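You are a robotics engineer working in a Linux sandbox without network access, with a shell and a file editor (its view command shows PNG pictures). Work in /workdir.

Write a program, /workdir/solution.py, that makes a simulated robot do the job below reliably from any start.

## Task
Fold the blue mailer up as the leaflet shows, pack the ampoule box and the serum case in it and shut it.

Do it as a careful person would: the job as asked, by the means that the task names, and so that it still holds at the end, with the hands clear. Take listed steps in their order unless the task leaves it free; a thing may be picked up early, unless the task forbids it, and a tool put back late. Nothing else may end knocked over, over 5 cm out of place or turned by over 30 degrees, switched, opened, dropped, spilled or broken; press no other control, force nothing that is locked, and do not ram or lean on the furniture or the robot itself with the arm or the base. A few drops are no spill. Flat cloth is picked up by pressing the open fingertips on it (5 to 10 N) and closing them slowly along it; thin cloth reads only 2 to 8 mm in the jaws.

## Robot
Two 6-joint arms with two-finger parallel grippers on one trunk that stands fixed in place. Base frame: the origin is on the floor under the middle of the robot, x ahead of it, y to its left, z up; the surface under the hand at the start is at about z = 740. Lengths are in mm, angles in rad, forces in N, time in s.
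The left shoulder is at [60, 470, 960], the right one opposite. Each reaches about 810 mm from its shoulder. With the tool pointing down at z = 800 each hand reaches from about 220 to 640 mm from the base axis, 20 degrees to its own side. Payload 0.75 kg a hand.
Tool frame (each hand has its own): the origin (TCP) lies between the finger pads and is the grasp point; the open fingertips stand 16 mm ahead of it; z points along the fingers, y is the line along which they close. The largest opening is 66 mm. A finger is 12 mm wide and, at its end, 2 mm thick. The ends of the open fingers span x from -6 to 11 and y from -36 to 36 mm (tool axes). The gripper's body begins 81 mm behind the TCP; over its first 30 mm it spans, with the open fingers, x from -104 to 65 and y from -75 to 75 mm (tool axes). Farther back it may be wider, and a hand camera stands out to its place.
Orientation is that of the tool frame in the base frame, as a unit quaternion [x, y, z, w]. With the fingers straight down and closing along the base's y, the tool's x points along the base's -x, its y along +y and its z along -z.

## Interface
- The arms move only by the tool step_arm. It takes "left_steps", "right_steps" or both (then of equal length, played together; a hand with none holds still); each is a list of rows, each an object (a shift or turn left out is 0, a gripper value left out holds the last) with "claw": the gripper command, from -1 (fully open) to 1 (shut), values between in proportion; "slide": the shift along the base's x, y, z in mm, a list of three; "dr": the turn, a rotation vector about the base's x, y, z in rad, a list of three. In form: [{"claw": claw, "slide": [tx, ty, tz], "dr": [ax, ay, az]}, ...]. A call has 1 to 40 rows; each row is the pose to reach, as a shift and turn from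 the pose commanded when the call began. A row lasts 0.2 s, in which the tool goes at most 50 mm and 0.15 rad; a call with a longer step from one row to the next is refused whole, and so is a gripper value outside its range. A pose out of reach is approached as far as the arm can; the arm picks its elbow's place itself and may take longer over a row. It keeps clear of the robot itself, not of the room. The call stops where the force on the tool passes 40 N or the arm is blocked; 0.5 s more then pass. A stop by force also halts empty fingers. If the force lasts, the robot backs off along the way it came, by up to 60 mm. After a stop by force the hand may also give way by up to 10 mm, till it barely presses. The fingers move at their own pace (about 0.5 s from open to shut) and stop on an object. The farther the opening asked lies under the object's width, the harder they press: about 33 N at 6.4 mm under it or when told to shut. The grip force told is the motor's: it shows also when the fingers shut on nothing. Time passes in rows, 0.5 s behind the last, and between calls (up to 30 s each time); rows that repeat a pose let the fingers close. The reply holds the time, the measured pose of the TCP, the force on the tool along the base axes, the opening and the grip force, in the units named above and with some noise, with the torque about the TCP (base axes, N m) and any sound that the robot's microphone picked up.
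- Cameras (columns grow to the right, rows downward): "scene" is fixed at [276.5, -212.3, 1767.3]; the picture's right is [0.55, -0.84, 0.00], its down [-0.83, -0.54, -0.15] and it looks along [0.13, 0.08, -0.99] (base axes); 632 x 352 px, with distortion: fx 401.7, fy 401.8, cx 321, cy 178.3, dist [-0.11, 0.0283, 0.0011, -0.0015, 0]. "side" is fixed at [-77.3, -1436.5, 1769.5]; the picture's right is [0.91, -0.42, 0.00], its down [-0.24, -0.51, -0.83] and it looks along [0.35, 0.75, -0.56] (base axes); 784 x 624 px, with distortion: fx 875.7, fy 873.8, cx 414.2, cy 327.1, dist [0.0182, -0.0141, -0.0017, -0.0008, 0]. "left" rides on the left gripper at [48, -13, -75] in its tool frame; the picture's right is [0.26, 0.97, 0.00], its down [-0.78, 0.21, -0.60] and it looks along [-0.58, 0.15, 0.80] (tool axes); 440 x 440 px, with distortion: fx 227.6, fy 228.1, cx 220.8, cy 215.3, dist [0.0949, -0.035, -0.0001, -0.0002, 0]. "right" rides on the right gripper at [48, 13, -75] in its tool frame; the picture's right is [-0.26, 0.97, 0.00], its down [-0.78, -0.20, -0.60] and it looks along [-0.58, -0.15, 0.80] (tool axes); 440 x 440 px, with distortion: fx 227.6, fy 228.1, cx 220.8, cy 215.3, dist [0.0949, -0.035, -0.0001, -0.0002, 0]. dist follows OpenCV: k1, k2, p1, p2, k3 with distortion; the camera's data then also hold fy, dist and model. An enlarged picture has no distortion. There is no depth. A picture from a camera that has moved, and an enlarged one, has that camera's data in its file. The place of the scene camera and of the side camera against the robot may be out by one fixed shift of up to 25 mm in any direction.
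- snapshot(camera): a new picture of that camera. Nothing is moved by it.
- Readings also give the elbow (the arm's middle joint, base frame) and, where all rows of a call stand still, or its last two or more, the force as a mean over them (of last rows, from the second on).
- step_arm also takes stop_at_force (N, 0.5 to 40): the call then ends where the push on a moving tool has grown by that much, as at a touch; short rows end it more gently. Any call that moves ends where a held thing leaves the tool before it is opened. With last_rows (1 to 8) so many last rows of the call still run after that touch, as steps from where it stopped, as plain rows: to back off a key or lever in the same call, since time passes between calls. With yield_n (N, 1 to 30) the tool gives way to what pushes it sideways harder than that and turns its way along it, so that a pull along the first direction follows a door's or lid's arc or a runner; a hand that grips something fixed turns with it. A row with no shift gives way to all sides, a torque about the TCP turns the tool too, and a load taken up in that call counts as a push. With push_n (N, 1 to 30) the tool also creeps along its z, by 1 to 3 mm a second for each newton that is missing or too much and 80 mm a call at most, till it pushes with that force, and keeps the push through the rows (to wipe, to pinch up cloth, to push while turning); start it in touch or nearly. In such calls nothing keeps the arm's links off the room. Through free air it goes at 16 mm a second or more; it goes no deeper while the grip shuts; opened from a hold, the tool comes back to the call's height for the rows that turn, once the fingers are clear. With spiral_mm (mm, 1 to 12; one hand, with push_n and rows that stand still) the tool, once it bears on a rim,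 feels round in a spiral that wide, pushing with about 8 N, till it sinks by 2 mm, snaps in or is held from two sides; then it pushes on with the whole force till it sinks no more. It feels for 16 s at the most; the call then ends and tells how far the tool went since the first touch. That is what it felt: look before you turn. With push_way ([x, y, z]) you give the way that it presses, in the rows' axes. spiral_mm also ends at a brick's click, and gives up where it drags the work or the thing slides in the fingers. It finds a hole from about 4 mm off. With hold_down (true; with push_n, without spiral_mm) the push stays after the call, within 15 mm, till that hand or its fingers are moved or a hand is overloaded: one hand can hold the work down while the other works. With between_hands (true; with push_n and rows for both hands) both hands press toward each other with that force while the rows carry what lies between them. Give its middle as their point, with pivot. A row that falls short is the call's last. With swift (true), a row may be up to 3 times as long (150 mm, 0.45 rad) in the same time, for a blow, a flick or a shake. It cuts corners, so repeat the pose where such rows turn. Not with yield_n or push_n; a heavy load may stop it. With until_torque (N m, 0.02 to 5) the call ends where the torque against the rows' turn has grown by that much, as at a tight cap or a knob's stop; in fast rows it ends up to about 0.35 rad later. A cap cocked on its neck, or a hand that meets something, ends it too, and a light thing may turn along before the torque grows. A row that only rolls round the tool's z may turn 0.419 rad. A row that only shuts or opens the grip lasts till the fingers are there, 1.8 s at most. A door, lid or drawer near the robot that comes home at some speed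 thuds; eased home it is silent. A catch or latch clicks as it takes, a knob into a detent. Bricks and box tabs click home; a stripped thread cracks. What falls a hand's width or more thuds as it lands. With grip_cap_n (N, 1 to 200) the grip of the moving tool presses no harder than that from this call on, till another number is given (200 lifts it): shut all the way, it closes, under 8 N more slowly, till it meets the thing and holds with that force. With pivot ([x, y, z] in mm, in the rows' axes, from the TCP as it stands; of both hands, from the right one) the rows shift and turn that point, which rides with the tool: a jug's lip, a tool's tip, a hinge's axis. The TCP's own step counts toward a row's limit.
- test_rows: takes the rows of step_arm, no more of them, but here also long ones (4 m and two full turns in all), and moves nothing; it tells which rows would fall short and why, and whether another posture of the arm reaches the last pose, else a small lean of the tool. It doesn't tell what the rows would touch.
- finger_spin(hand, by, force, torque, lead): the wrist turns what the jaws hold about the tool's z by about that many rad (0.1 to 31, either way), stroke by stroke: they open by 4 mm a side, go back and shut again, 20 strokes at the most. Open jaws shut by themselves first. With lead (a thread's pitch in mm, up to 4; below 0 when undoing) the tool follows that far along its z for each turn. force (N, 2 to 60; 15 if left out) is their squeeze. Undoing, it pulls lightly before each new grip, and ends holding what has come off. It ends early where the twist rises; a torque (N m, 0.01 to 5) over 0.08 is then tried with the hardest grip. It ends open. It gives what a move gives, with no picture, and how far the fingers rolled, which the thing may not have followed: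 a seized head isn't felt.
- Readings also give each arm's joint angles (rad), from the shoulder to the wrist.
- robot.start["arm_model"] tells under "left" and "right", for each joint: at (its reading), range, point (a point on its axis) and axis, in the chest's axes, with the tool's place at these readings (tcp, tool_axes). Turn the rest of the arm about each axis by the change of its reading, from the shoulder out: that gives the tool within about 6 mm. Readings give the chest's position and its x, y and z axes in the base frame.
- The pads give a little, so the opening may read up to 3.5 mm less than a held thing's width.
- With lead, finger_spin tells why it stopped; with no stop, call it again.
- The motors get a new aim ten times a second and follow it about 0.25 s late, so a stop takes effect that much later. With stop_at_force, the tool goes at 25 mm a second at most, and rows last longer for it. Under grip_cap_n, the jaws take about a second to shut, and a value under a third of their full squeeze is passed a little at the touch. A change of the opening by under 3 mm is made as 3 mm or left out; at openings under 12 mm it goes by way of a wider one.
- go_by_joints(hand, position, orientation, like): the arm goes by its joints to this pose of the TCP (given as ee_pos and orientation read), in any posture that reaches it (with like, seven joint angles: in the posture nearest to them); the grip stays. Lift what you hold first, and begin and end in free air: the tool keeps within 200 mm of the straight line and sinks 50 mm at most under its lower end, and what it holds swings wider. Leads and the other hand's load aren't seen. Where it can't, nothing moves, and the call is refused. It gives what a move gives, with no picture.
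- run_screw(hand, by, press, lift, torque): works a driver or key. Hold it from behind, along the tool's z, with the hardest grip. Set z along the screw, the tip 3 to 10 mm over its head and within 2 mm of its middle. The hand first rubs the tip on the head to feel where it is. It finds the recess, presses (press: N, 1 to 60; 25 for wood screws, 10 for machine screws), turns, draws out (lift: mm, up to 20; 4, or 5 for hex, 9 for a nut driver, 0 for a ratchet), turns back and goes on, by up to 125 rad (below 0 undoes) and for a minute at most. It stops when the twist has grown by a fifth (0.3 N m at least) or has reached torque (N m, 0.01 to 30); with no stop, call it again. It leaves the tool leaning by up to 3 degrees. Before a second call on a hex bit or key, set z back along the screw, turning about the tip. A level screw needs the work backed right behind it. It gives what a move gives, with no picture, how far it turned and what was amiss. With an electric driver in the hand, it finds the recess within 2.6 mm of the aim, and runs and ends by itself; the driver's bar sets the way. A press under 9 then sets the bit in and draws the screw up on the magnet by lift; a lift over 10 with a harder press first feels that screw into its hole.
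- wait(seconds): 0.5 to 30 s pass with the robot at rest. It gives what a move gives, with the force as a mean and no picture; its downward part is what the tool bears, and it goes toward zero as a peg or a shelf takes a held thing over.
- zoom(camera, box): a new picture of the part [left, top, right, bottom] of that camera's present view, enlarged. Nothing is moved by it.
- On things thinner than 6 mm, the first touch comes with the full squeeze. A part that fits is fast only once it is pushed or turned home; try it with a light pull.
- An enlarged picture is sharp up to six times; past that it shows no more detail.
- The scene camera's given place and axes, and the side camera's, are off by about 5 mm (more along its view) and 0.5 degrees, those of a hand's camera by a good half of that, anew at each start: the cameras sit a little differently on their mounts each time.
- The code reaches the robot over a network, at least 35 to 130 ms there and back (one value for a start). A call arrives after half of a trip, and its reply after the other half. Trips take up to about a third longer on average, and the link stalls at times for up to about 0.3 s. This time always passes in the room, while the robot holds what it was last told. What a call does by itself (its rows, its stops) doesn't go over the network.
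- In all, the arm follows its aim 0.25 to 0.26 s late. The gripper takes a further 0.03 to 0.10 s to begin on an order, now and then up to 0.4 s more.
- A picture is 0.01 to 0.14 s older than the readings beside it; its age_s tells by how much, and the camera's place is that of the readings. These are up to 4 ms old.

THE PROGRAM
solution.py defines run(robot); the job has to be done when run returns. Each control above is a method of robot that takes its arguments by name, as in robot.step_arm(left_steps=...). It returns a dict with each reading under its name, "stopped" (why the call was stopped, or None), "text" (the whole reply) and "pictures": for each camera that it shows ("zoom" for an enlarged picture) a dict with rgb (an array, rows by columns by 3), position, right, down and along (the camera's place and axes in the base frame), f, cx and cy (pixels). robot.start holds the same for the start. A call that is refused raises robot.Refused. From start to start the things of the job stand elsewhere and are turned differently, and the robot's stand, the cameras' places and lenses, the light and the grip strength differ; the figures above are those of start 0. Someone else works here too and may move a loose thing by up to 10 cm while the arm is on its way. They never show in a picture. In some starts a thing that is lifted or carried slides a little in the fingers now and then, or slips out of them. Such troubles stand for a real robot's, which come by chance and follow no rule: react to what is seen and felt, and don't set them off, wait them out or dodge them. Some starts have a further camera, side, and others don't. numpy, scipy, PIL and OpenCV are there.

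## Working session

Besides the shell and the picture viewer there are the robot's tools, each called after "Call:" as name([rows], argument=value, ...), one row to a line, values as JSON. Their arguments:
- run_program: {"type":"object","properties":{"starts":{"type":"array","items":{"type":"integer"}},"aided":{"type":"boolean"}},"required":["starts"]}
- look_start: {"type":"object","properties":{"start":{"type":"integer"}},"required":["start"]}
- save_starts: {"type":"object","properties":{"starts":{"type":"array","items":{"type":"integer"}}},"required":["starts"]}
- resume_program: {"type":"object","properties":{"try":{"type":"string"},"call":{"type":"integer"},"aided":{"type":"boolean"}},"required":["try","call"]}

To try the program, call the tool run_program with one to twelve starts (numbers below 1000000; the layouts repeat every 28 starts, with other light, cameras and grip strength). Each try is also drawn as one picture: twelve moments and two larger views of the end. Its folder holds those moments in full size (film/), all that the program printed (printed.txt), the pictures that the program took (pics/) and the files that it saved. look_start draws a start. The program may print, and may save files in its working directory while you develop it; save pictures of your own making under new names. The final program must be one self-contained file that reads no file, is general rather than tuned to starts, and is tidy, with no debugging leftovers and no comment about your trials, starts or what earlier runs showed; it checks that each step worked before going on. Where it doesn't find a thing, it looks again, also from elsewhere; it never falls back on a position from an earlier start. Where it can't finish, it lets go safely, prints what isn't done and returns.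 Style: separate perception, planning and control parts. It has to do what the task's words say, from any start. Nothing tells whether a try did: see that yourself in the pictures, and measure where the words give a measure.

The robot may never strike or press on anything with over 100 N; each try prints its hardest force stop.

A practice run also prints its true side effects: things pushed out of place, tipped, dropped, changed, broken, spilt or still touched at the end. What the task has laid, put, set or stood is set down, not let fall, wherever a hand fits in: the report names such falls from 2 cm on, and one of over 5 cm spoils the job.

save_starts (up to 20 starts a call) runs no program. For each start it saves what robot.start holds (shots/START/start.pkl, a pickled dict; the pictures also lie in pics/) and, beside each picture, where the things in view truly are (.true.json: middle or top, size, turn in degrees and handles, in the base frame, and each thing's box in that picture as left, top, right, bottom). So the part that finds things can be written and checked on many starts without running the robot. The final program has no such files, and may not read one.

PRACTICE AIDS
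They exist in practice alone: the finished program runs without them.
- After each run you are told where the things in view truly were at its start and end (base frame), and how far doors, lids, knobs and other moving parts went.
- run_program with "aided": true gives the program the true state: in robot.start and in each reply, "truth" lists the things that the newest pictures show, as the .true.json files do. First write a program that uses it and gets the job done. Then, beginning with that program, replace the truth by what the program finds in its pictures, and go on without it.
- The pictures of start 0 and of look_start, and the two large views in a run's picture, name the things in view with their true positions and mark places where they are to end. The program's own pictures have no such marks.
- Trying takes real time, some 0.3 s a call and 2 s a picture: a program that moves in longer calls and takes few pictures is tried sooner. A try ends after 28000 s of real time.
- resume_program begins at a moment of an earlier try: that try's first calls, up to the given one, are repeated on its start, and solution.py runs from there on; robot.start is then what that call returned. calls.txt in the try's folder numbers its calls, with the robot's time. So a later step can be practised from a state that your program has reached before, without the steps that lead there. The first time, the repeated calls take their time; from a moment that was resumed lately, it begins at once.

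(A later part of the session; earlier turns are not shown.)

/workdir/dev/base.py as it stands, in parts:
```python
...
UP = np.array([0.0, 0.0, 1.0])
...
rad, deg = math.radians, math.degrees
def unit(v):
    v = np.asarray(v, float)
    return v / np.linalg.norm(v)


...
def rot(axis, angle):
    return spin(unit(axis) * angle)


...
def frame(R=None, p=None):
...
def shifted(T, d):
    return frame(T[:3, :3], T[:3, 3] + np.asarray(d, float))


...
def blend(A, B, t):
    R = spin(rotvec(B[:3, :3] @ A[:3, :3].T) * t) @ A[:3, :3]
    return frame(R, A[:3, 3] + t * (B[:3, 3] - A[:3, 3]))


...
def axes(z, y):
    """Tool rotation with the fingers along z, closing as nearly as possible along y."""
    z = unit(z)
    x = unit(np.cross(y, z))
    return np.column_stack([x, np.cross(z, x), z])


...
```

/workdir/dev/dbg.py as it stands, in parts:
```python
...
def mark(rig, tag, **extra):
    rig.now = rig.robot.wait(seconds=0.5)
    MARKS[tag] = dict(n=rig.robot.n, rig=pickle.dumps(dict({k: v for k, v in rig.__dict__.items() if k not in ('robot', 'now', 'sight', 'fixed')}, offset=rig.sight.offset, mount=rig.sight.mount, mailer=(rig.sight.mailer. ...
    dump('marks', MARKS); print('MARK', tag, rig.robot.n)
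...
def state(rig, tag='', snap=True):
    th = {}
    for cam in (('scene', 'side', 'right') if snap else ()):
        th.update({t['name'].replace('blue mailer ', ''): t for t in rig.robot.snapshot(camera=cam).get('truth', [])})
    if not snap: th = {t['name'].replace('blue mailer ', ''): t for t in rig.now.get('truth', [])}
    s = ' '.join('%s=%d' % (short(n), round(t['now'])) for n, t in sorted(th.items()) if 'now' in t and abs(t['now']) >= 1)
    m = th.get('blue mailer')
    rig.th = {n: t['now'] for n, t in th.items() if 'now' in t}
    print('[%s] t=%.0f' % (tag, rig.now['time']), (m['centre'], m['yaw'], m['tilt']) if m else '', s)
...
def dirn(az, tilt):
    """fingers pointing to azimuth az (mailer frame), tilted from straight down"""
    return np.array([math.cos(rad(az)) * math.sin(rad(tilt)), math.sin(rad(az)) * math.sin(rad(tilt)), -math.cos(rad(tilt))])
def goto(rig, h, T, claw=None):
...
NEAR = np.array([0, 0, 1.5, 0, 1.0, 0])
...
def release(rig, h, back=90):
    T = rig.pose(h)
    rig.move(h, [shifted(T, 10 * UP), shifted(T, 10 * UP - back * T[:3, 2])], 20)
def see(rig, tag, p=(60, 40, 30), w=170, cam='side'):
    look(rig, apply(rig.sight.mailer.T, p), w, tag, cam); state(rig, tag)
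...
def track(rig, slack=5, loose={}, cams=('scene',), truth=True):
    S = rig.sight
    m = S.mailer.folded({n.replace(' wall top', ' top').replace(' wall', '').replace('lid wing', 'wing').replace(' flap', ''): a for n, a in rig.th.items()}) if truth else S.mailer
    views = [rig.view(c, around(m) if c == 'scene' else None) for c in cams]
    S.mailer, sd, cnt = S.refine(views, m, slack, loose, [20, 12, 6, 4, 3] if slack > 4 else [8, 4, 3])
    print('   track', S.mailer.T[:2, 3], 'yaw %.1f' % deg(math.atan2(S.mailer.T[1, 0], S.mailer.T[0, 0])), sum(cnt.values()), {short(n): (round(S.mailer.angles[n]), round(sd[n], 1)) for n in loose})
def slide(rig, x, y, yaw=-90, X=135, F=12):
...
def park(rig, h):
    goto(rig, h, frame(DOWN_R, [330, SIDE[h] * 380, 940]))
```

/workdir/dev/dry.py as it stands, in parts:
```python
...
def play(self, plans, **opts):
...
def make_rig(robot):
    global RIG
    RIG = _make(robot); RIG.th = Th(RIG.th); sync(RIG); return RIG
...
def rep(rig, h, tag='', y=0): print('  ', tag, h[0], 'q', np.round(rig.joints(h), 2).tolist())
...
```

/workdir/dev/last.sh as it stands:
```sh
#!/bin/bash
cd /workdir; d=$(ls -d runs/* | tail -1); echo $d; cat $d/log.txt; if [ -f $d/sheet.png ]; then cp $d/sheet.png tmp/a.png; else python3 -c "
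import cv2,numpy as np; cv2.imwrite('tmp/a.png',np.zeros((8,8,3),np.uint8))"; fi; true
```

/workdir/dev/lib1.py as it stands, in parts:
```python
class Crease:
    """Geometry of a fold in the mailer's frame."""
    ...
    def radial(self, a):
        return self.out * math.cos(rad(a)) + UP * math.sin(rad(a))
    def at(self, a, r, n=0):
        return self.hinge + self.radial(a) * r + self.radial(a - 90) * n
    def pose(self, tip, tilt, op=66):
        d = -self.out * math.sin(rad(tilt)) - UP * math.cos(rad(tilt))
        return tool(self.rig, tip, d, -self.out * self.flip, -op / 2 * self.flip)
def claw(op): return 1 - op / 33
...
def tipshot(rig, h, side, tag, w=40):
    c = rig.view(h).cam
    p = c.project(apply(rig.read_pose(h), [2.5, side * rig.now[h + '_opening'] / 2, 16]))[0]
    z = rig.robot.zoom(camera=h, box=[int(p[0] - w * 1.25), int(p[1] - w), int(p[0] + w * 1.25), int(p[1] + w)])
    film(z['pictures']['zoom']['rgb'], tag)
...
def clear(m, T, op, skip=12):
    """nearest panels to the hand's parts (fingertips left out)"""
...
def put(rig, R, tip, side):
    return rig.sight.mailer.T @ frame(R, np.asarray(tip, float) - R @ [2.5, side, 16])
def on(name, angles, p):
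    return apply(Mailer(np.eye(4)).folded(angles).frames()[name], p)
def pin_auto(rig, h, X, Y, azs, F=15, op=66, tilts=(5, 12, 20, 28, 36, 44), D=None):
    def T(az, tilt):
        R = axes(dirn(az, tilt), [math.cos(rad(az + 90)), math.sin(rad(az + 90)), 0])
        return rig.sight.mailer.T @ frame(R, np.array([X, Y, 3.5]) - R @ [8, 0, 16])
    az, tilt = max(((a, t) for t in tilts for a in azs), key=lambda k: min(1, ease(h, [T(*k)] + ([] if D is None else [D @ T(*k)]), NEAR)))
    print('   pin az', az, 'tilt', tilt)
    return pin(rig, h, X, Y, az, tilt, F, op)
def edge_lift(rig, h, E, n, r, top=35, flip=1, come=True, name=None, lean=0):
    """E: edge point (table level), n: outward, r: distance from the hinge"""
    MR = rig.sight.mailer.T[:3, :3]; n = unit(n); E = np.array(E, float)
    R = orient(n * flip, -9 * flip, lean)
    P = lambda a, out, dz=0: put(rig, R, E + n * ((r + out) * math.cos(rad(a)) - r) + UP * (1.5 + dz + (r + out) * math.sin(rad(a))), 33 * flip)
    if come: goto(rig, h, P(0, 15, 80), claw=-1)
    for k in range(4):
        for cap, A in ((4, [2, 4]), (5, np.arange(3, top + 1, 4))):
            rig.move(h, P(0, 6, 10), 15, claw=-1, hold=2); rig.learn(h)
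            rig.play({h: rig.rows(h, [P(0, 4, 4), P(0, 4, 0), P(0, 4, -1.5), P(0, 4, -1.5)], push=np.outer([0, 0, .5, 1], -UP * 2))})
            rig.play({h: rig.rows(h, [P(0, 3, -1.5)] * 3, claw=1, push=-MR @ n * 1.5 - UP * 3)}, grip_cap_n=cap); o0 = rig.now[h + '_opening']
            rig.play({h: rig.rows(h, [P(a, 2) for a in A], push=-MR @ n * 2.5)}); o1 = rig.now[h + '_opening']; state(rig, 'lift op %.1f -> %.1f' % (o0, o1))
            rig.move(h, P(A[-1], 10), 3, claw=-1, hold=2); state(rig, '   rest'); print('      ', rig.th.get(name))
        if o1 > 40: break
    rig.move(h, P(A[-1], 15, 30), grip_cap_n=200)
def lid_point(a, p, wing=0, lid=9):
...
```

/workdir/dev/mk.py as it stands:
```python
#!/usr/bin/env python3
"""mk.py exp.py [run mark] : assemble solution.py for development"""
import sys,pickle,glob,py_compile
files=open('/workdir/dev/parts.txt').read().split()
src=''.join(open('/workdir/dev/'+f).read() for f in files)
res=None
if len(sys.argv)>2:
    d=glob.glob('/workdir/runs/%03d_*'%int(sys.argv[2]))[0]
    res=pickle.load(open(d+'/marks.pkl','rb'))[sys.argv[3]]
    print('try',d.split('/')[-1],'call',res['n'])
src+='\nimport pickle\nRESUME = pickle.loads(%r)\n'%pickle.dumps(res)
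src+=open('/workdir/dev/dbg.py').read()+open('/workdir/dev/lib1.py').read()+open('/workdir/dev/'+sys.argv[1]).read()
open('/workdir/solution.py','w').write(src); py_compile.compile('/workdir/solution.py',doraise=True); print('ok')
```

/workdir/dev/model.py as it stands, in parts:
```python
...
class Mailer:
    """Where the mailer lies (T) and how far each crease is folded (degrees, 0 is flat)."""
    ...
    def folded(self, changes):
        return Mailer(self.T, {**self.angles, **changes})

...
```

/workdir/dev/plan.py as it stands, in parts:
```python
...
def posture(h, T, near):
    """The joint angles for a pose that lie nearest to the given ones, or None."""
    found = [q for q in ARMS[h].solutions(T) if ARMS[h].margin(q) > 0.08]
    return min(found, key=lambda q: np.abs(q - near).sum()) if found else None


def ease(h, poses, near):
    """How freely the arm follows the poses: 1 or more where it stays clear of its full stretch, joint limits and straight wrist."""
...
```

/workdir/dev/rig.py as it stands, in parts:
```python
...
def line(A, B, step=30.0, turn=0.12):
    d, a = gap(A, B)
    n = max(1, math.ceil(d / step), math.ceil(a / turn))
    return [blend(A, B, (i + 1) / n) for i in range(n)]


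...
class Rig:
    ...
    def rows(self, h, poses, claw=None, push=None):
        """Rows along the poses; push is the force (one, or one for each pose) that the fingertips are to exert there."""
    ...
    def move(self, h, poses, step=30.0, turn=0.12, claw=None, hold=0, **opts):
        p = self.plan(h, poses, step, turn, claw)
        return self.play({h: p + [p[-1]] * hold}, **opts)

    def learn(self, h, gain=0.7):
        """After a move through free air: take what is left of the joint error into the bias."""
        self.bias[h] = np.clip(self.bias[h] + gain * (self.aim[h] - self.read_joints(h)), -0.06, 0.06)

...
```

```bash
/workdir/dev/last.sh
```

```text
runs/036_start1
[] t=114 ([367.0, -84.0, 742.0], -90.0, 0) 
   track [365.8 -81.5] yaw -90.3 [746. 717.] {}
  hold l tip [-133.7   -9.8    3.5] aim [-143.4  -16.   -11.6] F [11.5  7.5 17.2] q 0.01 0.86 -0.11 op 0.0  
  hold r tip [134.  -10.    4.6] aim [140.4 -16.3  -5.3] F [-2.   4.  16.2] q 0.05 0.57 -0.39 op 0.0  
  slid l tip [-140.1   -3.6    3.2] aim [-143.6  -15.3  -10.9] F [7.9 9.5 5.9] q 0.00 0.82 -0.03 op 0.0  
  slid r tip [135.1  -7.3   4.5] aim [140.3 -15.7  -3.9] F [-6.   8.3  4.8] q 0.05 0.50 -0.35 op 0.0  
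[] t=133 ([340.0, -87.0, 742.0], -90.0, 0) 
   track [337.5 -85.9] yaw -89.6 [587. 553.] {}
   pin az 30 tilt 44
  pin l tip [-41.7 190.    6.2] aim [-54.3 176.9 -31.7] F [ 6.2  6.3 17. ] q 0.55 0.37 -0.73 op 65.8  
[lift op 54.5 -> 48.5] t=150 ([339.0, -86.0, 742.0], -90.0, 0) RLW=1
[   rest] t=153 ([339.0, -86.0, 742.0], -90.0, 0) RLW=2
       1.5
[lift op 55.0 -> 31.0] t=160 ([339.0, -85.0, 742.0], -90.0, 0) RLW=64
[   rest] t=163 ([339.0, -85.0, 742.0], -90.0, 0) RLW=29
       29.3
[lift op 47.0 -> 27.5] t=169 ([339.0, -85.0, 742.0], -90.0, 0) RLW=44
[   rest] t=171 ([339.0, -85.0, 742.0], -90.0, 0) RLW=29
       29.4
[lift op 51.5 -> 2.2] t=179 ([338.0, -85.0, 742.0], -90.0, 0) RLW=80
[   rest] t=181 ([338.0, -85.0, 742.0], -90.0, 0) RLW=39
       38.8
[lift op 52.5 -> 35.5] t=187 ([338.0, -85.0, 742.0], -90.0, 0) RLW=42
[   rest] t=189 ([338.0, -85.0, 742.0], -90.0, 0) RLW=39
       38.8
[lift op 50.0 -> 12.2] t=196 ([338.0, -85.0, 742.0], -90.0, 0) RLW=76
[   rest] t=198 ([338.0, -85.0, 742.0], -90.0, 0) RLW=40
       39.6
[lift op 52.5 -> 37.2] t=204 ([338.0, -85.0, 742.0], -90.0, 0) RLW=40
[   rest] t=206 ([338.0, -85.0, 742.0], -90.0, 0) RLW=40
       39.6
[lift op 52.5 -> 10.8] t=213 ([338.0, -85.0, 742.0], -90.0, 0) RLW=78
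[   rest] t=215 ([338.0, -85.0, 742.0], -90.0, 0) RLW=40
       40.4
   track [335.7 -81.7] yaw -89.4 [606. 571.] {}
   pin az 25 tilt 20
  pin l tip [-51.1 -33.1   3.9] aim [-65.3 -39.9 -18.5] F [10.7  5.2 17.7] q 0.00 0.57 -0.00 op 49.5  
MARK wing 175
[under] t=240 ([335.0, -82.0, 741.0], -89.0, 0) RLW=40
  under r tip [108.9 219.4   3.1] aim [108.3 215.9   1.5] F [-5.8 16.7 -1.6] q 0.33 1.22 2.24 op 66.0  
[12] t=242 ([335.0, -82.0, 741.0], -90.0, 0) BW=8 L=6 RLW=58
  12 r tip [110.8 197.3  58.1] aim [107.7 197.5  65. ] F [-5.7 14.1 -4.4] q 0.32 1.28 2.28 op 66.0  
[30] t=245 ([335.0, -82.0, 741.0], -90.0, 0) RLW=40
  30 r tip [107.4 168.6  98.4] aim [106.7 169.  103.3] F [-5.9 11.7 -1.1] q 0.31 1.26 2.31 op 66.0  
[57] t=247 ([335.0, -82.0, 741.0], -90.0, 0) RLW=40
  57 r tip [104.5 110.5 134. ] aim [104.5 108.7 135.8] F [-6.1 10.3 -1.3] q 0.30 1.18 2.37 op 66.0  
[92] t=250 ([335.0, -82.0, 741.0], -90.0, 0) 
  92 r tip [101.8  22.6 142.6] aim [102.5  20.6 139.7] F [-6.6  6.7 -1.3] q 0.20 0.94 2.55 op 66.0  
[92] t=250 ([335.0, -82.0, 741.0], -90.0, 0) 
MARK up 213
```

View /workdir/tmp/a.png

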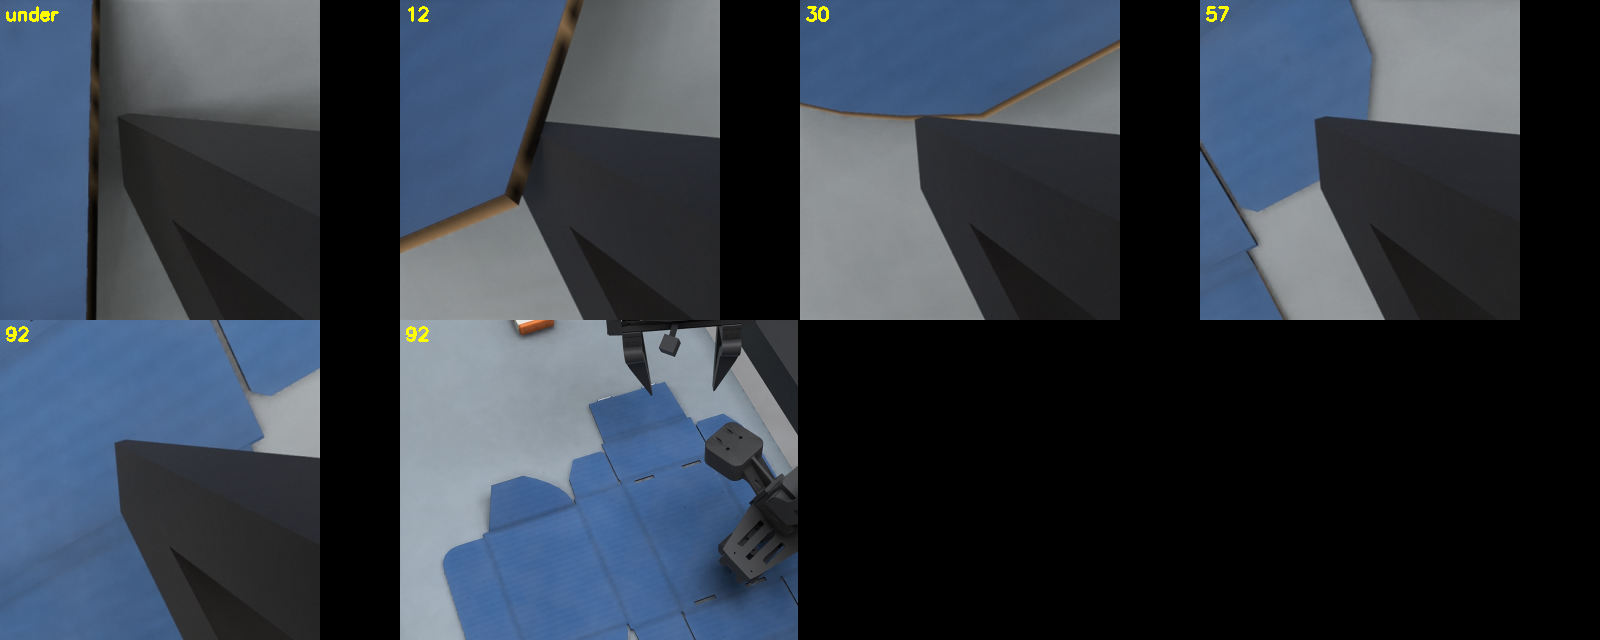

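```bash
cd /workdir/dev; python3 - <<'E'
s=open('lib1.py').read()
s=s.replace("[P(0, 3, -1.5)] * 3, claw=1, push=-MR @ n * 1.5","[P(0, 3, -1.5)] * 5, claw=claw(44), push=-MR @ n * 1.5")
s=s.replace("        if o1 > 40: break\n","        if rig.th[name] > 4: break\n")
s+='''
def slerp(keys, a):
    """keys: [(a, R)]"""
    for (a0, R0), (a1, R1) in zip(keys, keys[1:]):
        if a <= a1 or a1 == keys[-1][0]:
            return blend(frame(R0), frame(R1), (a - a0) / (a1 - a0))[:3, :3]
'''
open('lib1.py','w').write(s)
E
cat > e24.py <<'E'
def main(robot):
    rig = make_rig(robot); S = rig.sight
    h = 'right'; state(rig); track(rig, truth=False)
    slide(rig, 325, -70); state(rig); track(rig, truth=False); MR = S.mailer.T[:3, :3]
    pin_auto(rig, 'left', -45, 190, (0, 15, 30))
    edge_lift(rig, h, [134.8, 192, 0], [1, 0, 0], 53, 23, flip=1, name='right lid wing')
    mark(rig, 'nick')
    def tell(tag, shot=True):
        state(rig, tag); op = rig.now[h + '_opening']; rep(rig, h, tag, op / 2)
        if shot: tipshot(rig, h, 1, tag, 60)
    R0 = axes(dirn(180, 55), [1, 0, 0]); R90 = axes(dirn(180, 45), [0, 1, 0]); R135 = rot([1, 0, 0], rad(10)) @ R90
    keys = [(0, R0), (15, rot([1, 0, 0], rad(15)) @ R0), (80, R90), (140, R135)]
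    goto(rig, h, put(rig, R0, [160, 192, 60], 33), claw=-1); rig.move(h, put(rig, R0, [148, 192, 8], 33), 15); rig.learn(h)
    rig.move(h, [put(rig, R0, [140, 192, 2.5], 33), put(rig, R0, [100, 192, 2.5], 33)], 5); tell('under')
    release(rig, 'left'); state(rig)
    H = pin_auto(rig, 'left', -60, -35, (25, 10, 40), op=50, tilts=(20, 28, 12))
    mark(rig, 'wedged')
    Q = lambda a: put(rig, slerp(keys, a), on('lid', {'back': a, 'lid': min(8, a)}, [100, 192, -1]) + UP * max(0, 3.5 - a), 33)
    for a in range(0, 140, 15): print(a, clear(S.mailer.folded({'back': a, 'lid': min(a, 8)}), H, 50), '|', clear(S.mailer.folded({'back': a, 'lid': min(a, 8), 'right wing': 20}), Q(a), 66), '%.1f' % ease(h, [Q(a)], NEAR))
    for A in ([1, 2, 3, 4, 6, 8, 10, 12], range(15, 31, 3), range(33, 61, 4), range(64, 89, 4)):
        rig.move(h, [Q(a) for a in A]); tell(str(A[-1]))
    see(rig, str(A[-1]), (60, 100, 80), 220)
    rig.move(h, [Q(a) for a in range(84, 29, -6)]); tell('back')
    release(rig, 'left'); state(rig)
    H = pin_auto(rig, 'left', -150, 10, (0, -15, 15), tilts=(28, 36, 20))
    for a in range(90, 150, 15): print(a, clear(S.mailer.folded({'back': a, 'lid': min(a, 8)}), H, 66))
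    for A in (range(36, 101, 4), range(104, 125, 4), (128, 132, 136)):
        rig.move(h, [Q(a) for a in A]); tell(str(A[-1]))
    see(rig, str(A[-1]), (60, 0, 80), 220)
    rig.move(h, [Q(a) for a in range(130, 55, -6)]); tell('back', False)
    rig.move(h, shifted(Q(58), MR @ [90, 0, 30])); see(rig, 'rest', (60, 60, 80), 220)
    mark(rig, 'back')
E
python3 mk.py e24.py 18 placed && python3 dry.py | grep -v ' q '
```

```text
try 018_start1 call 57
ok
   pin az 30 tilt 36
       0.1
       0.1
       0.1
       0.1
       0.1
       0.1
       0.1
       0.1
   !! ['right'] line [892, 741] ['q4 0.05']
   pin az 25 tilt 20
   !! ['left'] line [895, 855, 813] ['stand 13.36']
0  | +:RW 0 +:table 3 2.4
15  | +:RW 0 2.0
30  | +:RW 3 2.1
45  |  2.1
60  |  2.1
75  |  2.0
90  |  1.8
105 body:L 0 body:T 0 body:LW 0 |  1.6
120 +:L 0 +:LW 0 body:L 0 body:T 0 body:LW 0 |  1.4
135 +:B 4 +:L 0 +:LW 0 -:L 0 body:L 0 body:T 0 body:LW 0 |  1.3
   !! ['left'] line [903, 753, 590] ['stand 14.81']
   pin az 0 tilt 28
90 +:LBE 0 body:LW 9
105 +:LBE 0 body:LW 0
120 +:LBE 0 body:LW 6
135 +:LBE 2
   !! ['right'] line [907, 590] ['stand 3.57']
   !! ['right'] line [909, 590] ['stand 13.80']
```

```bash
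cd /workdir/dev; python3 - <<'E'
s=open('plan.py').read()
s=s.replace("    return min(found, key=lambda q: np.abs(q - near).sum()) if found else None","    return min(found, key=lambda q: np.abs(q - near).sum() + 4 * (q[4] < 0)) if found else None")
open('plan.py','w').write(s)
s=open('e24.py').read()
s=s.replace("pin_auto(rig, 'left', -150, 10, (0, -15, 15), tilts=(28, 36, 20))","pin_auto(rig, 'left', -170, -15, (0, -15, 15), tilts=(32, 38, 26), op=56)").replace("}), H, 66))","}), H, 56))").replace("rad(10)) @ R90","rad(-5)) @ R90").replace("325, -70","332, -70")
open('e24.py','w').write(s)
E
python3 mk.py e24.py 18 placed && python3 dry.py | grep -v ' q ' | grep -v '   0.1'
```

```text
try 018_start1 call 57
ok
   pin az 30 tilt 36
   pin az 25 tilt 20
0  | +:RW 0 +:table 3 2.3
15  | +:RW 0 2.0
30  | +:RW 3 2.1
45  |  2.1
60  |  2.1
75  |  2.0
90  |  1.9
105 body:L 0 body:T 0 body:LW 0 |  1.8
120 +:L 0 +:LW 0 body:L 0 body:T 0 body:LW 0 |  1.7
135 +:B 4 +:L 0 +:LW 0 -:L 0 body:L 0 body:T 0 body:LW 0 |  1.7
   pin az 0 tilt 32
90 
105 body:LW 0
120 
135 
```

```bash
cd /workdir/dev; sed -i "s/-170, -15, (0, -15, 15), tilts=(32, 38, 26)/-182, -15, (0, -15, 15), tilts=(38, 32)/" e24.py; python3 mk.py e24.py 18 placed && python3 dry.py | grep -v ' q ' | tail -6
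```

```text
try 018_start1 call 57
ok
135 +:B 4 +:L 0 +:LW 0 -:L 0 body:L 0 body:T 0 body:LW 0 |  1.7
   pin az 0 tilt 38
90 
105 
120 
135 
```

Call:
resume_program(try="018_start1", call=57, aided=true)

```text
start 1: the program ran to its end; ended at 248 s after 159 calls; force stops 0; side effects: trial box left inner is still touched; picture: runs/037_start1/film.png
truly, at the start (base frame, mm): blue mailer middle [380.0, -159.0, 741.0], turned -94.0 degrees; ampoule box middle [359.0, 198.0, 749.0], turned 43.0 degrees; blue mailer inside top [384.0, -160.0, 743.0], turned -94.0 degrees; serum case middle [412.0, -496.0, 749.0], turned 93.0 degrees; blue mailer left inner wall middle [392.0, 31.0, 741.0], turned to 0.0 degrees (shut 90.0, open 0.0); blue mailer left wall top middle [390.0, -2.0, 741.0], turned to 0.0 degrees (shut 90.0, open 0.0); blue mailer left outer wall middle [388.0, -36.0, 741.0], turned to -0.0 degrees (shut 90.0, open 0.0); blue mailer left front ear middle [299.0, -38.0, 741.0], turned to -0.0 degrees (shut 90.0, open 0.0); blue mailer right inner wall middle [367.0, -350.0, 741.0], turned to 0.0 degrees (shut 90.0, open 0.0); blue mailer right wall top middle [369.0, -317.0, 741.0], turned to 0.0 degrees (shut 90.0, open 0.0); blue mailer left back ear middle [475.0, -49.0, 741.0], turned to 0.0 degrees (shut 90.0, open 0.0); blue mailer right outer wall middle [372.0, -283.0, 741.0], turned to -0.0 degrees (shut 90.0, open 0.0); blue mailer right back ear middle [460.0, -281.0, 741.0], turned to 0.0 degrees (shut 90.0, open 0.0); blue mailer right front ear middle [284.0, -269.0, 741.0], turned to -0.0 degrees (shut 90.0, open 0.0); blue mailer front wall middle [291.0, -154.0, 741.0], turned to 0.0 degrees (shut 90.0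, open 0.0); blue mailer back wall middle [469.0, -165.0, 741.0], turned to -0.0 degrees (shut 90.0, open 0.0)
truly, at the end (base frame, mm): blue mailer middle [334.0, -68.0, 742.0], turned -90.0 degrees; ampoule box middle [358.0, 202.0, 749.0], turned 40.0 degrees; blue mailer inside top [338.0, -68.0, 743.0], turned -90.0 degrees; serum case middle [412.0, -496.0, 749.0], turned 93.0 degrees; blue mailer left inner wall middle [335.0, 123.0, 741.0], turned to 0.9 degrees (shut 90.0, open 0.0); blue mailer left wall top middle [335.0, 90.0, 741.0], turned to -0.8 degrees (shut 90.0, open 0.0); blue mailer left outer wall middle [335.0, 56.0, 742.0], turned to -0.0 degrees (shut 90.0, open 0.0); blue mailer left front ear middle [247.0, 48.0, 742.0], turned to 1.3 degrees (shut 90.0, open 0.0); blue mailer left back ear middle [407.0, 48.0, 768.0], turned to -1.1 degrees (shut 90.0, open 0.0); blue mailer right lid wing middle [437.0, -172.0, 853.0], turned to 15.2 degrees (shut 90.0, open 0.0); blue mailer right back ear middle [405.0, -185.0, 768.0], turned to 0.0 degrees (shut 90.0, open 0.0); blue mailer left lid wing middle [443.0, 36.0, 850.0], turned to 0.2 degrees (shut 90.0, open 0.0); blue mailer right inner wall middle [334.0, -259.0, 742.0], turned to -0.0 degrees (shut 90.0, open 0.0); blue mailer right wall top middle [334.0, -226.0, 742.0], turned to 0.7 degrees (shut 90.0, open 0.0); blue mailer front wall middle [245.0, -68.0, 742.0], turned to 0.1 degrees (shut 90.0, open 0.0); blue mailer back wall middle [407.0, -69.0, 769.0], turned to 64.8 degrees (shut 90.0, open 0.0)
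truly, parts that move: blue mailer left inner wall turns from 90 (shut) to 0 (open) degrees: 0 at the start, 0 to 1.1 on the way, 0.9 at the end; blue mailer left wall top turns from 90 (shut) to 0 (open) degrees: 0 at the start, -0.8 to 0.7 on the way, -0.8 at the end; blue mailer left outer wall turns from 90 (shut) to 0 (open) degrees: -0 at the start, -0.1 to 1.6 on the way, -0 at the end; blue mailer left front ear turns from 90 (shut) to 0 (open) degrees: -0 at the start, -0 to 1.4 on the way, 1.3 at the end; blue mailer right inner wall turns from 90 (shut) to 0 (open) degrees: 0 at the start, 0 to 0 on the way, -0 at the end; blue mailer right wall top turns from 90 (shut) to 0 (open) degrees: 0 at the start, 0 to 0.9 on the way, 0.7 at the end; blue mailer left back ear turns from 90 (shut) to 0 (open) degrees: 0 at the start, -1.1 to 0.1 on the way, -1.1 at the end; blue mailer right outer wall turns from 90 (shut) to 0 (open) degrees: -0 at the start, -0.1 to -0 on the way, 0 at the end
```

```bash
/workdir/dev/last.sh | grep -v '^[0-9]'
```

```text
runs/037_start1
[] t=114 ([367.0, -84.0, 742.0], -90.0, 0) 
   track [365.9 -81.5] yaw -90.3 [746. 717.] {}
  hold l tip [-134.6  -11.1    3.4] aim [-143.4  -16.   -11.6] F [ 8.9  5.7 19.5] q 0.01 0.86 -0.11 op 0.0  
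  hold r tip [134.9 -10.1   4.1] aim [140.4 -16.3  -5.3] F [ 0.4  3.  20.6] q 0.05 0.57 -0.39 op 0.0  
  slid l tip [-136.8   -5.8    3.9] aim [-143.3  -15.4  -10. ] F [9.6 9.  5.6] q 0.01 0.78 -0.06 op 0.0  
  slid r tip [137.1  -6.5   4.6] aim [140.7 -15.7  -4.5] F [-5.   9.1  5.8] q 0.05 0.53 -0.31 op 0.0  
[] t=133 ([339.0, -76.0, 742.0], -91.0, 0) 
   track [336.9 -72.5] yaw -90.7 [574. 544.] {}
   pin az 30 tilt 44
  pin l tip [-40.8 190.2   7.7] aim [-53.4 176.8 -30.5] F [ 4.2  6.  17.9] q 0.64 0.37 -0.85 op 65.8  
[lift op 54.8 -> 51.8] t=152 ([338.0, -73.0, 742.0], -91.0, 0) RLW=1
[   rest] t=154 ([338.0, -73.0, 742.0], -91.0, 0) RLW=2
       1.5
[lift op 52.8 -> 49.2] t=160 ([338.0, -73.0, 742.0], -91.0, 0) RLW=21
[   rest] t=162 ([338.0, -73.0, 742.0], -91.0, 0) RLW=4
       3.8
[lift op 54.5 -> 54.8] t=168 ([338.0, -73.0, 742.0], -91.0, 0) RLW=8
[   rest] t=170 ([338.0, -73.0, 742.0], -91.0, 0) RLW=6
       6.5
[lift op 53.0 -> 45.5] t=177 ([338.0, -73.0, 742.0], -91.0, 0) RLW=34
[   rest] t=179 ([338.0, -73.0, 742.0], -91.0, 0) RLW=12
       11.9
MARK nick 126
[under] t=196 ([338.0, -73.0, 742.0], -91.0, 0) RLW=20
  under r tip [103.6 195.5   2.7] aim [100.  192.    2.5] F [ 5.1 -7.6  5. ] q 1.28 0.96 2.55 op 66.0  
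[] t=199 ([336.0, -71.0, 742.0], -90.0, 0) RLW=18
   pin az 25 tilt 20
  pin l tip [-55.8 -33.6   4.1] aim [-69.8 -40.5 -17.5] F [10.4  4.2 17.7] q 0.03 0.53 -0.08 op 49.8  
MARK wedged 143
[12] t=209 ([336.0, -70.0, 741.0], -90.0, 0) BW=7 L=3 RLW=25
  12 r tip [102.2 186.4  28.8] aim [100.  187.2  36.5] F [-2.8  9.5 -7.1] q 1.43 0.84 2.26 op 66.0  
[30] t=211 ([336.0, -70.0, 741.0], -90.0, 0) BW=20 L=8 RLW=31
  30 r tip [102.1 169.8  66.7] aim [100.  170.1  74.4] F [-2.6  8.5 -7.9] q 1.38 0.85 1.97 op 66.0  
[57] t=214 ([336.0, -69.0, 742.0], -90.0, 0) BW=48 L=8 RLW=32
  57 r tip [104.  127.7 112. ] aim [100.  124.9 116.9] F [-1.5 10.5 -7. ] q 1.23 0.85 1.55 op 66.0  
[88] t=216 ([336.0, -69.0, 741.0], -90.0, 0) BW=82 L=8 RLW=28
  88 r tip [102.8  60.  135.6] aim [100.   56.1 134.3] F [-0.1  9.1 -4.7] q 1.17 0.77 1.15 op 66.0  
[88] t=216 ([336.0, -69.0, 741.0], -90.0, 0) BW=82 L=8 RLW=27
[back] t=222 ([336.0, -69.0, 741.0], -90.0, 0) BW=36 RLW=15
  back r tip [100.2 170.5  74.8] aim [100.  170.1  74.4] F [ 3.8 -7.8  3.2] q 1.38 0.85 1.97 op 66.0  
[] t=224 ([336.0, -68.0, 742.0], -90.0, 0) BW=36 RLW=15
   pin az 0 tilt 38
  pin l tip [-177.8  -14.3    7.3] aim [-187.4  -21.5   -9. ] F [ 4.2  2.5 17.7] q 1.50 0.47 -2.25 op 55.5  
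[100] t=236 ([335.0, -68.0, 748.0], -90.0, 3) LFE=1 LIW=1 LOW=2 L=5 RLW=22
  100 r tip [100.8  32.8 133.7] aim [100.   28.5 130.8] F [-2.7  9.6 -3.5] q 1.22 0.74 1.13 op 66.0  
[124] t=238 ([335.0, -68.0, 742.0], -90.0, 0) LBE=-1 LFE=1 L=5 RLW=26
  124 r tip [ 99.9 -16.5 111.1] aim [100.  -21.4 107.3] F [1.  2.2 4. ] q 1.40 0.68 0.98 op 66.0  
[136] t=240 ([335.0, -68.0, 742.0], -90.0, 0) LBE=-1 LFE=1 L=5 RLW=24
  136 r tip [ 99.6 -37.8  91.2] aim [100.  -41.7  88.2] F [-0.   3.1  3.9] q 1.53 0.66 0.85 op 66.0  
[136] t=240 ([335.0, -68.0, 742.0], -90.0, 0) LBE=-1 LFE=1 L=5 RLW=24
[back] t=245 ([334.0, -68.0, 742.0], -90.0, 0) BW=65 LBE=-1 LFE=1 L=1 RLW=15
  back r tip [100.3 123.9 119.8] aim [100.  122.9 118. ] F [ 2.1 -7.5  1.4] q 1.22 0.84 1.54 op 66.0  
[rest] t=246 ([334.0, -68.0, 742.0], -90.0, 0) BW=65 LBE=-1 LFE=1 RLW=15
MARK back 216
```

View /workdir/tmp/a.png

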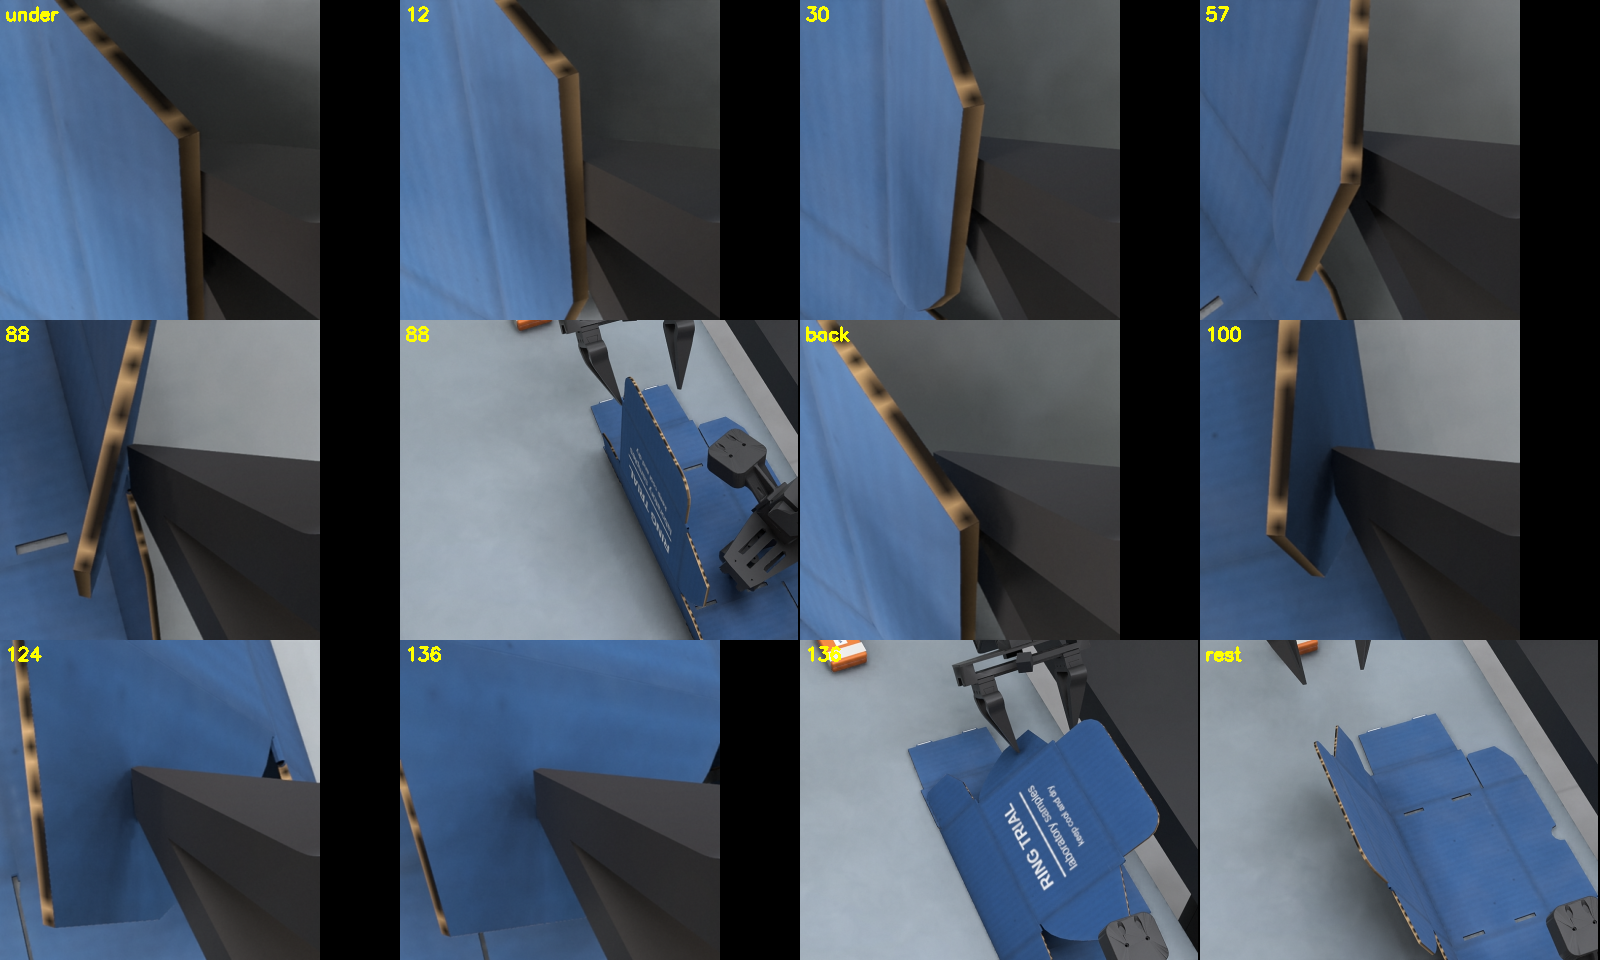

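```bash
cd /workdir/dev
cat >> lib1.py <<'E'
R_W0 = axes(dirn(180, 55), [1, 0, 0]); R_W90 = axes(dirn(180, 45), [0, 1, 0])
WKEYS = [(0, R_W0), (15, rot([1, 0, 0], rad(15)) @ R_W0), (80, R_W90), (140, rot([1, 0, 0], rad(-5)) @ R_W90)]
def wingpose(rig, a):
    return put(rig, slerp(WKEYS, a), on('lid', {'back': a, 'lid': min(8, a)}, [100, 192, -1]) + UP * max(0, 3.5 - a), 33)
def drag(rig, h, T, x, y, F=15):
    M0 = rig.sight.mailer.T; d = np.array([x, y, 740]) - M0[:3, 3]
    rig.play({h: rig.rows(h, line(T, shifted(T, d), 10), push=-UP * F + unit(d) * F * 0.45)})
    rig.play({h: rig.rows(h, [shifted(T, d)] * 2, push=-UP * F)})
    rig.sight.mailer = Mailer(shifted(M0, d), rig.sight.mailer.angles)
def angles(rig):
    return {n.replace(' wall top', ' top').replace(' wall', '').replace('lid wing', 'wing').replace(' flap', ''): a for n, a in rig.th.items()}
E
python3 - <<'E'
s=open('dbg.py').read()
s=s.replace("    rig.th = {n: t['now'] for n, t in th.items() if 'now' in t}","    rig.th = {**getattr(rig, 'th', {}), **{n: t['now'] for n, t in th.items() if 'now' in t}}")
s=s.replace("for cam in (('scene', 'side', 'right') if snap else ()):","for cam in (('scene', 'side', 'right', 'left') if snap else ()):")
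open('dbg.py','w').write(s)
E
cat > e25.py <<'E'
def main(robot):
    rig = make_rig(robot); S = rig.sight
    h = 'right'; MR = S.mailer.T[:3, :3]; Q = lambda a: wingpose(rig, a)
    rig.move(h, [Q(a) for a in [1, 2, 3, 4, 6, 8, 10, 12, *range(15, 89, 4), *range(84, 29, -6)]]); rig.move(h, shifted(Q(30), MR @ [90, 0, 30])); state(rig, 'sweep 1'); track(rig)
    edge_lift(rig, h, [221.6, -8, 0], [1, 0, 0], 60.5, 27, flip=1, name='right inner wall')
    release(rig, 'left'); park(rig, h)
    H = pin_auto(rig, 'left', 0, 35, (10, 0, 20), op=30, tilts=(36, 44), F=18); print(clear(S.mailer.folded(angles(rig)), H, 30))
    drag(rig, 'left', H, 378, -60, 18); state(rig, 'dragged'); track(rig, 8); MR = S.mailer.T[:3, :3]
    edge_lift(rig, h, [30, -121, 0], [0, -1, 0], 62, 35, flip=-1, name='front wall')
    mark(rig, 'front')
    c = Crease(rig, [60, -59, 1.5], [0, -1, 0], 1); r = 62
    rig.move(h, [c.pose([60, -130, 30], 9), c.pose([60, -128, 10], 9)], 15); rig.learn(h)
    rig.move(h, c.pose([60, -123, 1], 9), 5)
    A = np.arange(10, 60, 5)
    rig.play({h: rig.rows(h, [c.pose(c.at(a, r) - UP * 9, 9) for a in A], push=[-c.MR @ c.out * np.interp(a, [35, 60], [3, 1]) for a in A])}); state(rig, '58')
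    rig.move(h, [c.pose(c.at(a, 48, 2.5), 9) for a in (75, 90, 105)], 8); state(rig, '105')
    A = np.arange(110, 141, 5); O = np.interp(A, [105, 125], [60, 0]); P = lambda a, o=0: c.pose(c.at(a, 50, 2.5), 9, o)
    rig.play({h: rig.rows(h, [P(a, o) for a, o in zip(A, O)], claw=[claw(o) for o in O], push=[c.MR @ c.radial(a + 90) * 3 for a in A])}); rep(rig, h, 'over'); see(rig, '140', (40, -40, 30))
    rig.move(h, [P(a) for a in range(130, 59, -10)] + [c.pose([60, -100, 45], 9, 0), c.pose([60, -100, 120], 9, 0)], 15); state(rig, 'rest')
    release(rig, 'left'); track(rig); MR = S.mailer.T[:3, :3]
    pin_auto(rig, 'left', -182, -10, (0, -15, 15), tilts=(32, 38, 26), op=50)
    goto(rig, h, shifted(Q(26), MR @ [90, 0, 30]), claw=-1); rig.move(h, Q(26), 15)
    rig.move(h, [Q(a) for a in range(30, 143, 4)]); see(rig, 'sweep 2', (60, 0, 80), 220)
    rig.move(h, [Q(a) for a in range(136, 55, -6)]); rig.move(h, shifted(Q(58), MR @ [90, 0, 30])); see(rig, 'rest', (60, 60, 80), 220)
    mark(rig, 'walls')
E
python3 mk.py e25.py 37 wedged && python3 dry.py | grep -v ' q ' | grep -v '   0.1'
```

```text
try 037_start1 call 143
ok
       None
       None
   pin az 10 tilt 36

   !! ['right'] line [899, 864, 590] ['hands 18.89', 'stand 8.61']
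   !! ['right'] line [899, 865] ['hands 18.99', 'stand 9.04']
   !! ['right'] line [899, 866] ['hands 24.85', 'stand 10.05']
   !! ['right'] line [899, 867] ['hands 22.08', 'stand 11.09']
   !! ['right'] line [899, 868, 590] ['hands 18.92', 'stand 4.79']
       None
   !! ['right'] line [899, 864, 590] ['hands 18.89', 'stand 8.61']
   !! ['right'] line [899, 865] ['hands 18.99', 'stand 9.04']
   !! ['right'] line [899, 866] ['hands 24.85', 'stand 10.05']
   !! ['right'] line [899, 867] ['hands 19.32', 'stand 11.14']
   !! ['right'] line [899, 868, 590] ['hands 23.21']
       None
   !! ['right'] line [899, 870, 590] ['hands 29.12']
   !! ['right'] line [902, 590] ['stand 7.22']
   !! ['right'] line [903, 590] ['stand 8.89']
   !! ['right'] line [905] ['hands 19.25', 'stand 13.60']
   !! ['right'] line [906, 590] ['hands 2.73']
   !! ['right'] line [908] ['hands 2.00']
   !! ['right'] line [909, 590] ['hands 3.38']
   pin az 0 tilt 32
```

```bash
cd /workdir/dev; sed -i "s/0, 35, (10, 0, 20), op=30, tilts=(36, 44)/-8, 38, (10, 0, 20), op=30, tilts=(44,)/; s/378, -60/383, -60/; s/\[60, -/[80, -/g" e25.py; python3 mk.py e25.py 37 wedged && python3 dry.py | grep -v ' q ' | grep -v None | sort -u
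```

```text
try 037_start1 call 143
ok

   !! ['right'] line [899, 864, 590] ['stand 13.61']
   !! ['right'] line [899, 865] ['stand 13.99']
   !! ['right'] line [899, 866] ['stand 13.99']
   !! ['right'] line [899, 867] ['hands 33.00']
   !! ['right'] line [899, 868, 590] ['stand 9.79']
   !! ['right'] line [902, 590] ['stand 11.96']
   !! ['right'] line [903, 590] ['stand 12.06']
   !! ['right'] line [906, 590] ['hands 23.14']
   !! ['right'] line [908] ['hands 28.04']
   pin az 0 tilt 32
   pin az 0 tilt 44
```

Call:
resume_program(try="037_start1", call=143, aided=true)

```text
start 1: the program ran to its end; ended at 394 s after 202 calls; force stops 0; side effects: trial box left inner is still touched; picture: runs/038_start1/film.png
truly, at the start (base frame, mm): blue mailer middle [380.0, -159.0, 741.0], turned -94.0 degrees; ampoule box middle [359.0, 198.0, 749.0], turned 43.0 degrees; blue mailer inside top [384.0, -160.0, 743.0], turned -94.0 degrees; serum case middle [412.0, -496.0, 749.0], turned 93.0 degrees; blue mailer left inner wall middle [392.0, 31.0, 741.0], turned to 0.0 degrees (shut 90.0, open 0.0); blue mailer left wall top middle [390.0, -2.0, 741.0], turned to 0.0 degrees (shut 90.0, open 0.0); blue mailer left outer wall middle [388.0, -36.0, 741.0], turned to -0.0 degrees (shut 90.0, open 0.0); blue mailer left front ear middle [299.0, -38.0, 741.0], turned to -0.0 degrees (shut 90.0, open 0.0); blue mailer right inner wall middle [367.0, -350.0, 741.0], turned to 0.0 degrees (shut 90.0, open 0.0); blue mailer right wall top middle [369.0, -317.0, 741.0], turned to 0.0 degrees (shut 90.0, open 0.0); blue mailer left back ear middle [475.0, -49.0, 741.0], turned to 0.0 degrees (shut 90.0, open 0.0); blue mailer right outer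 wall middle [372.0, -283.0, 741.0], turned to -0.0 degrees (shut 90.0, open 0.0); blue mailer right back ear middle [460.0, -281.0, 741.0], turned to 0.0 degrees (shut 90.0, open 0.0); blue mailer right front ear middle [284.0, -269.0, 741.0], turned to -0.0 degrees (shut 90.0, open 0.0); blue mailer front wall middle [291.0, -154.0, 741.0], turned to 0.0 degrees (shut 90.0, open 0.0); blue mailer back wall middle [469.0, -165.0, 741.0], turned to -0.0 degrees (shut 90.0, open 0.0)
truly, at the end (base frame, mm): blue mailer middle [387.0, -58.0, 742.0], turned -85.0 degrees; ampoule box middle [366.0, 214.0, 749.0], turned 44.0 degrees; blue mailer inside top [391.0, -57.0, 743.0], turned -85.0 degrees; serum case middle [412.0, -496.0, 749.0], turned 93.0 degrees; blue mailer left inner wall middle [371.0, 133.0, 741.0], turned to 0.1 degrees (shut 90.0, open 0.0); blue mailer left wall top middle [374.0, 100.0, 741.0], turned to -0.1 degrees (shut 90.0, open 0.0); blue mailer left outer wall middle [377.0, 66.0, 741.0], turned to -0.0 degrees (shut 90.0, open 0.0); blue mailer left front ear middle [301.0, 52.0, 765.0], turned to -1.2 degrees (shut 90.0, open 0.0); blue mailer left back ear middle [462.0, 65.0, 754.0], turned to 0.1 degrees (shut 90.0, open 0.0); blue mailer right lid wing middle [560.0, -147.0, 797.0], turned to 13.0 degrees (shut 90.0, open 0.0); blue mailer right back ear middle [482.0, -166.0, 754.0], turned to 0.0 degrees (shut 90.0, open 0.0); blue mailer right inner wall middle [403.0, -248.0, 742.0], turned to -0.2 degrees (shut 90.0, open 0.0); blue mailer right wall top middle [400.0, -215.0, 742.0], turned to -0.1 degrees (shut 90.0, open 0.0); blue mailer right outer wall middle [398.0, -181.0, 742.0], turned to 0.2 degrees (shut 90.0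, open 0.0); blue mailer front wall middle [311.0, -64.0, 766.0], turned to 54.2 degrees (shut 90.0, open 0.0); blue mailer left lid wing middle [545.0, 61.0, 793.0], turned to 0.2 degrees (shut 90.0, open 0.0)
truly, parts that move: blue mailer left inner wall turns from 90 (shut) to 0 (open) degrees: 0 at the start, 0 to 0.2 on the way, 0.1 at the end; blue mailer left wall top turns from 90 (shut) to 0 (open) degrees: 0 at the start, -0.1 to 0.7 on the way, -0.1 at the end; blue mailer left outer wall turns from 90 (shut) to 0 (open) degrees: -0 at the start, -0.1 to 0.3 on the way, -0 at the end; blue mailer left front ear turns from 90 (shut) to 0 (open) degrees: -0 at the start, -1.9 to 0.3 on the way, -1.2 at the end; blue mailer right inner wall turns from 90 (shut) to 0 (open) degrees: 0 at the start, -0.8 to 13.7 on the way, -0.2 at the end; blue mailer right wall top turns from 90 (shut) to 0 (open) degrees: 0 at the start, -0.8 to 13.9 on the way, -0.1 at the end; blue mailer left back ear turns from 90 (shut) to 0 (open) degrees: 0 at the start, 0 to 0.1 on the way, 0.1 at the end; blue mailer right outer wall turns from 90 (shut) to 0 (open) degrees: -0 at the start, -0.1 to 2.9 on the way, 0.2 at the end
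```

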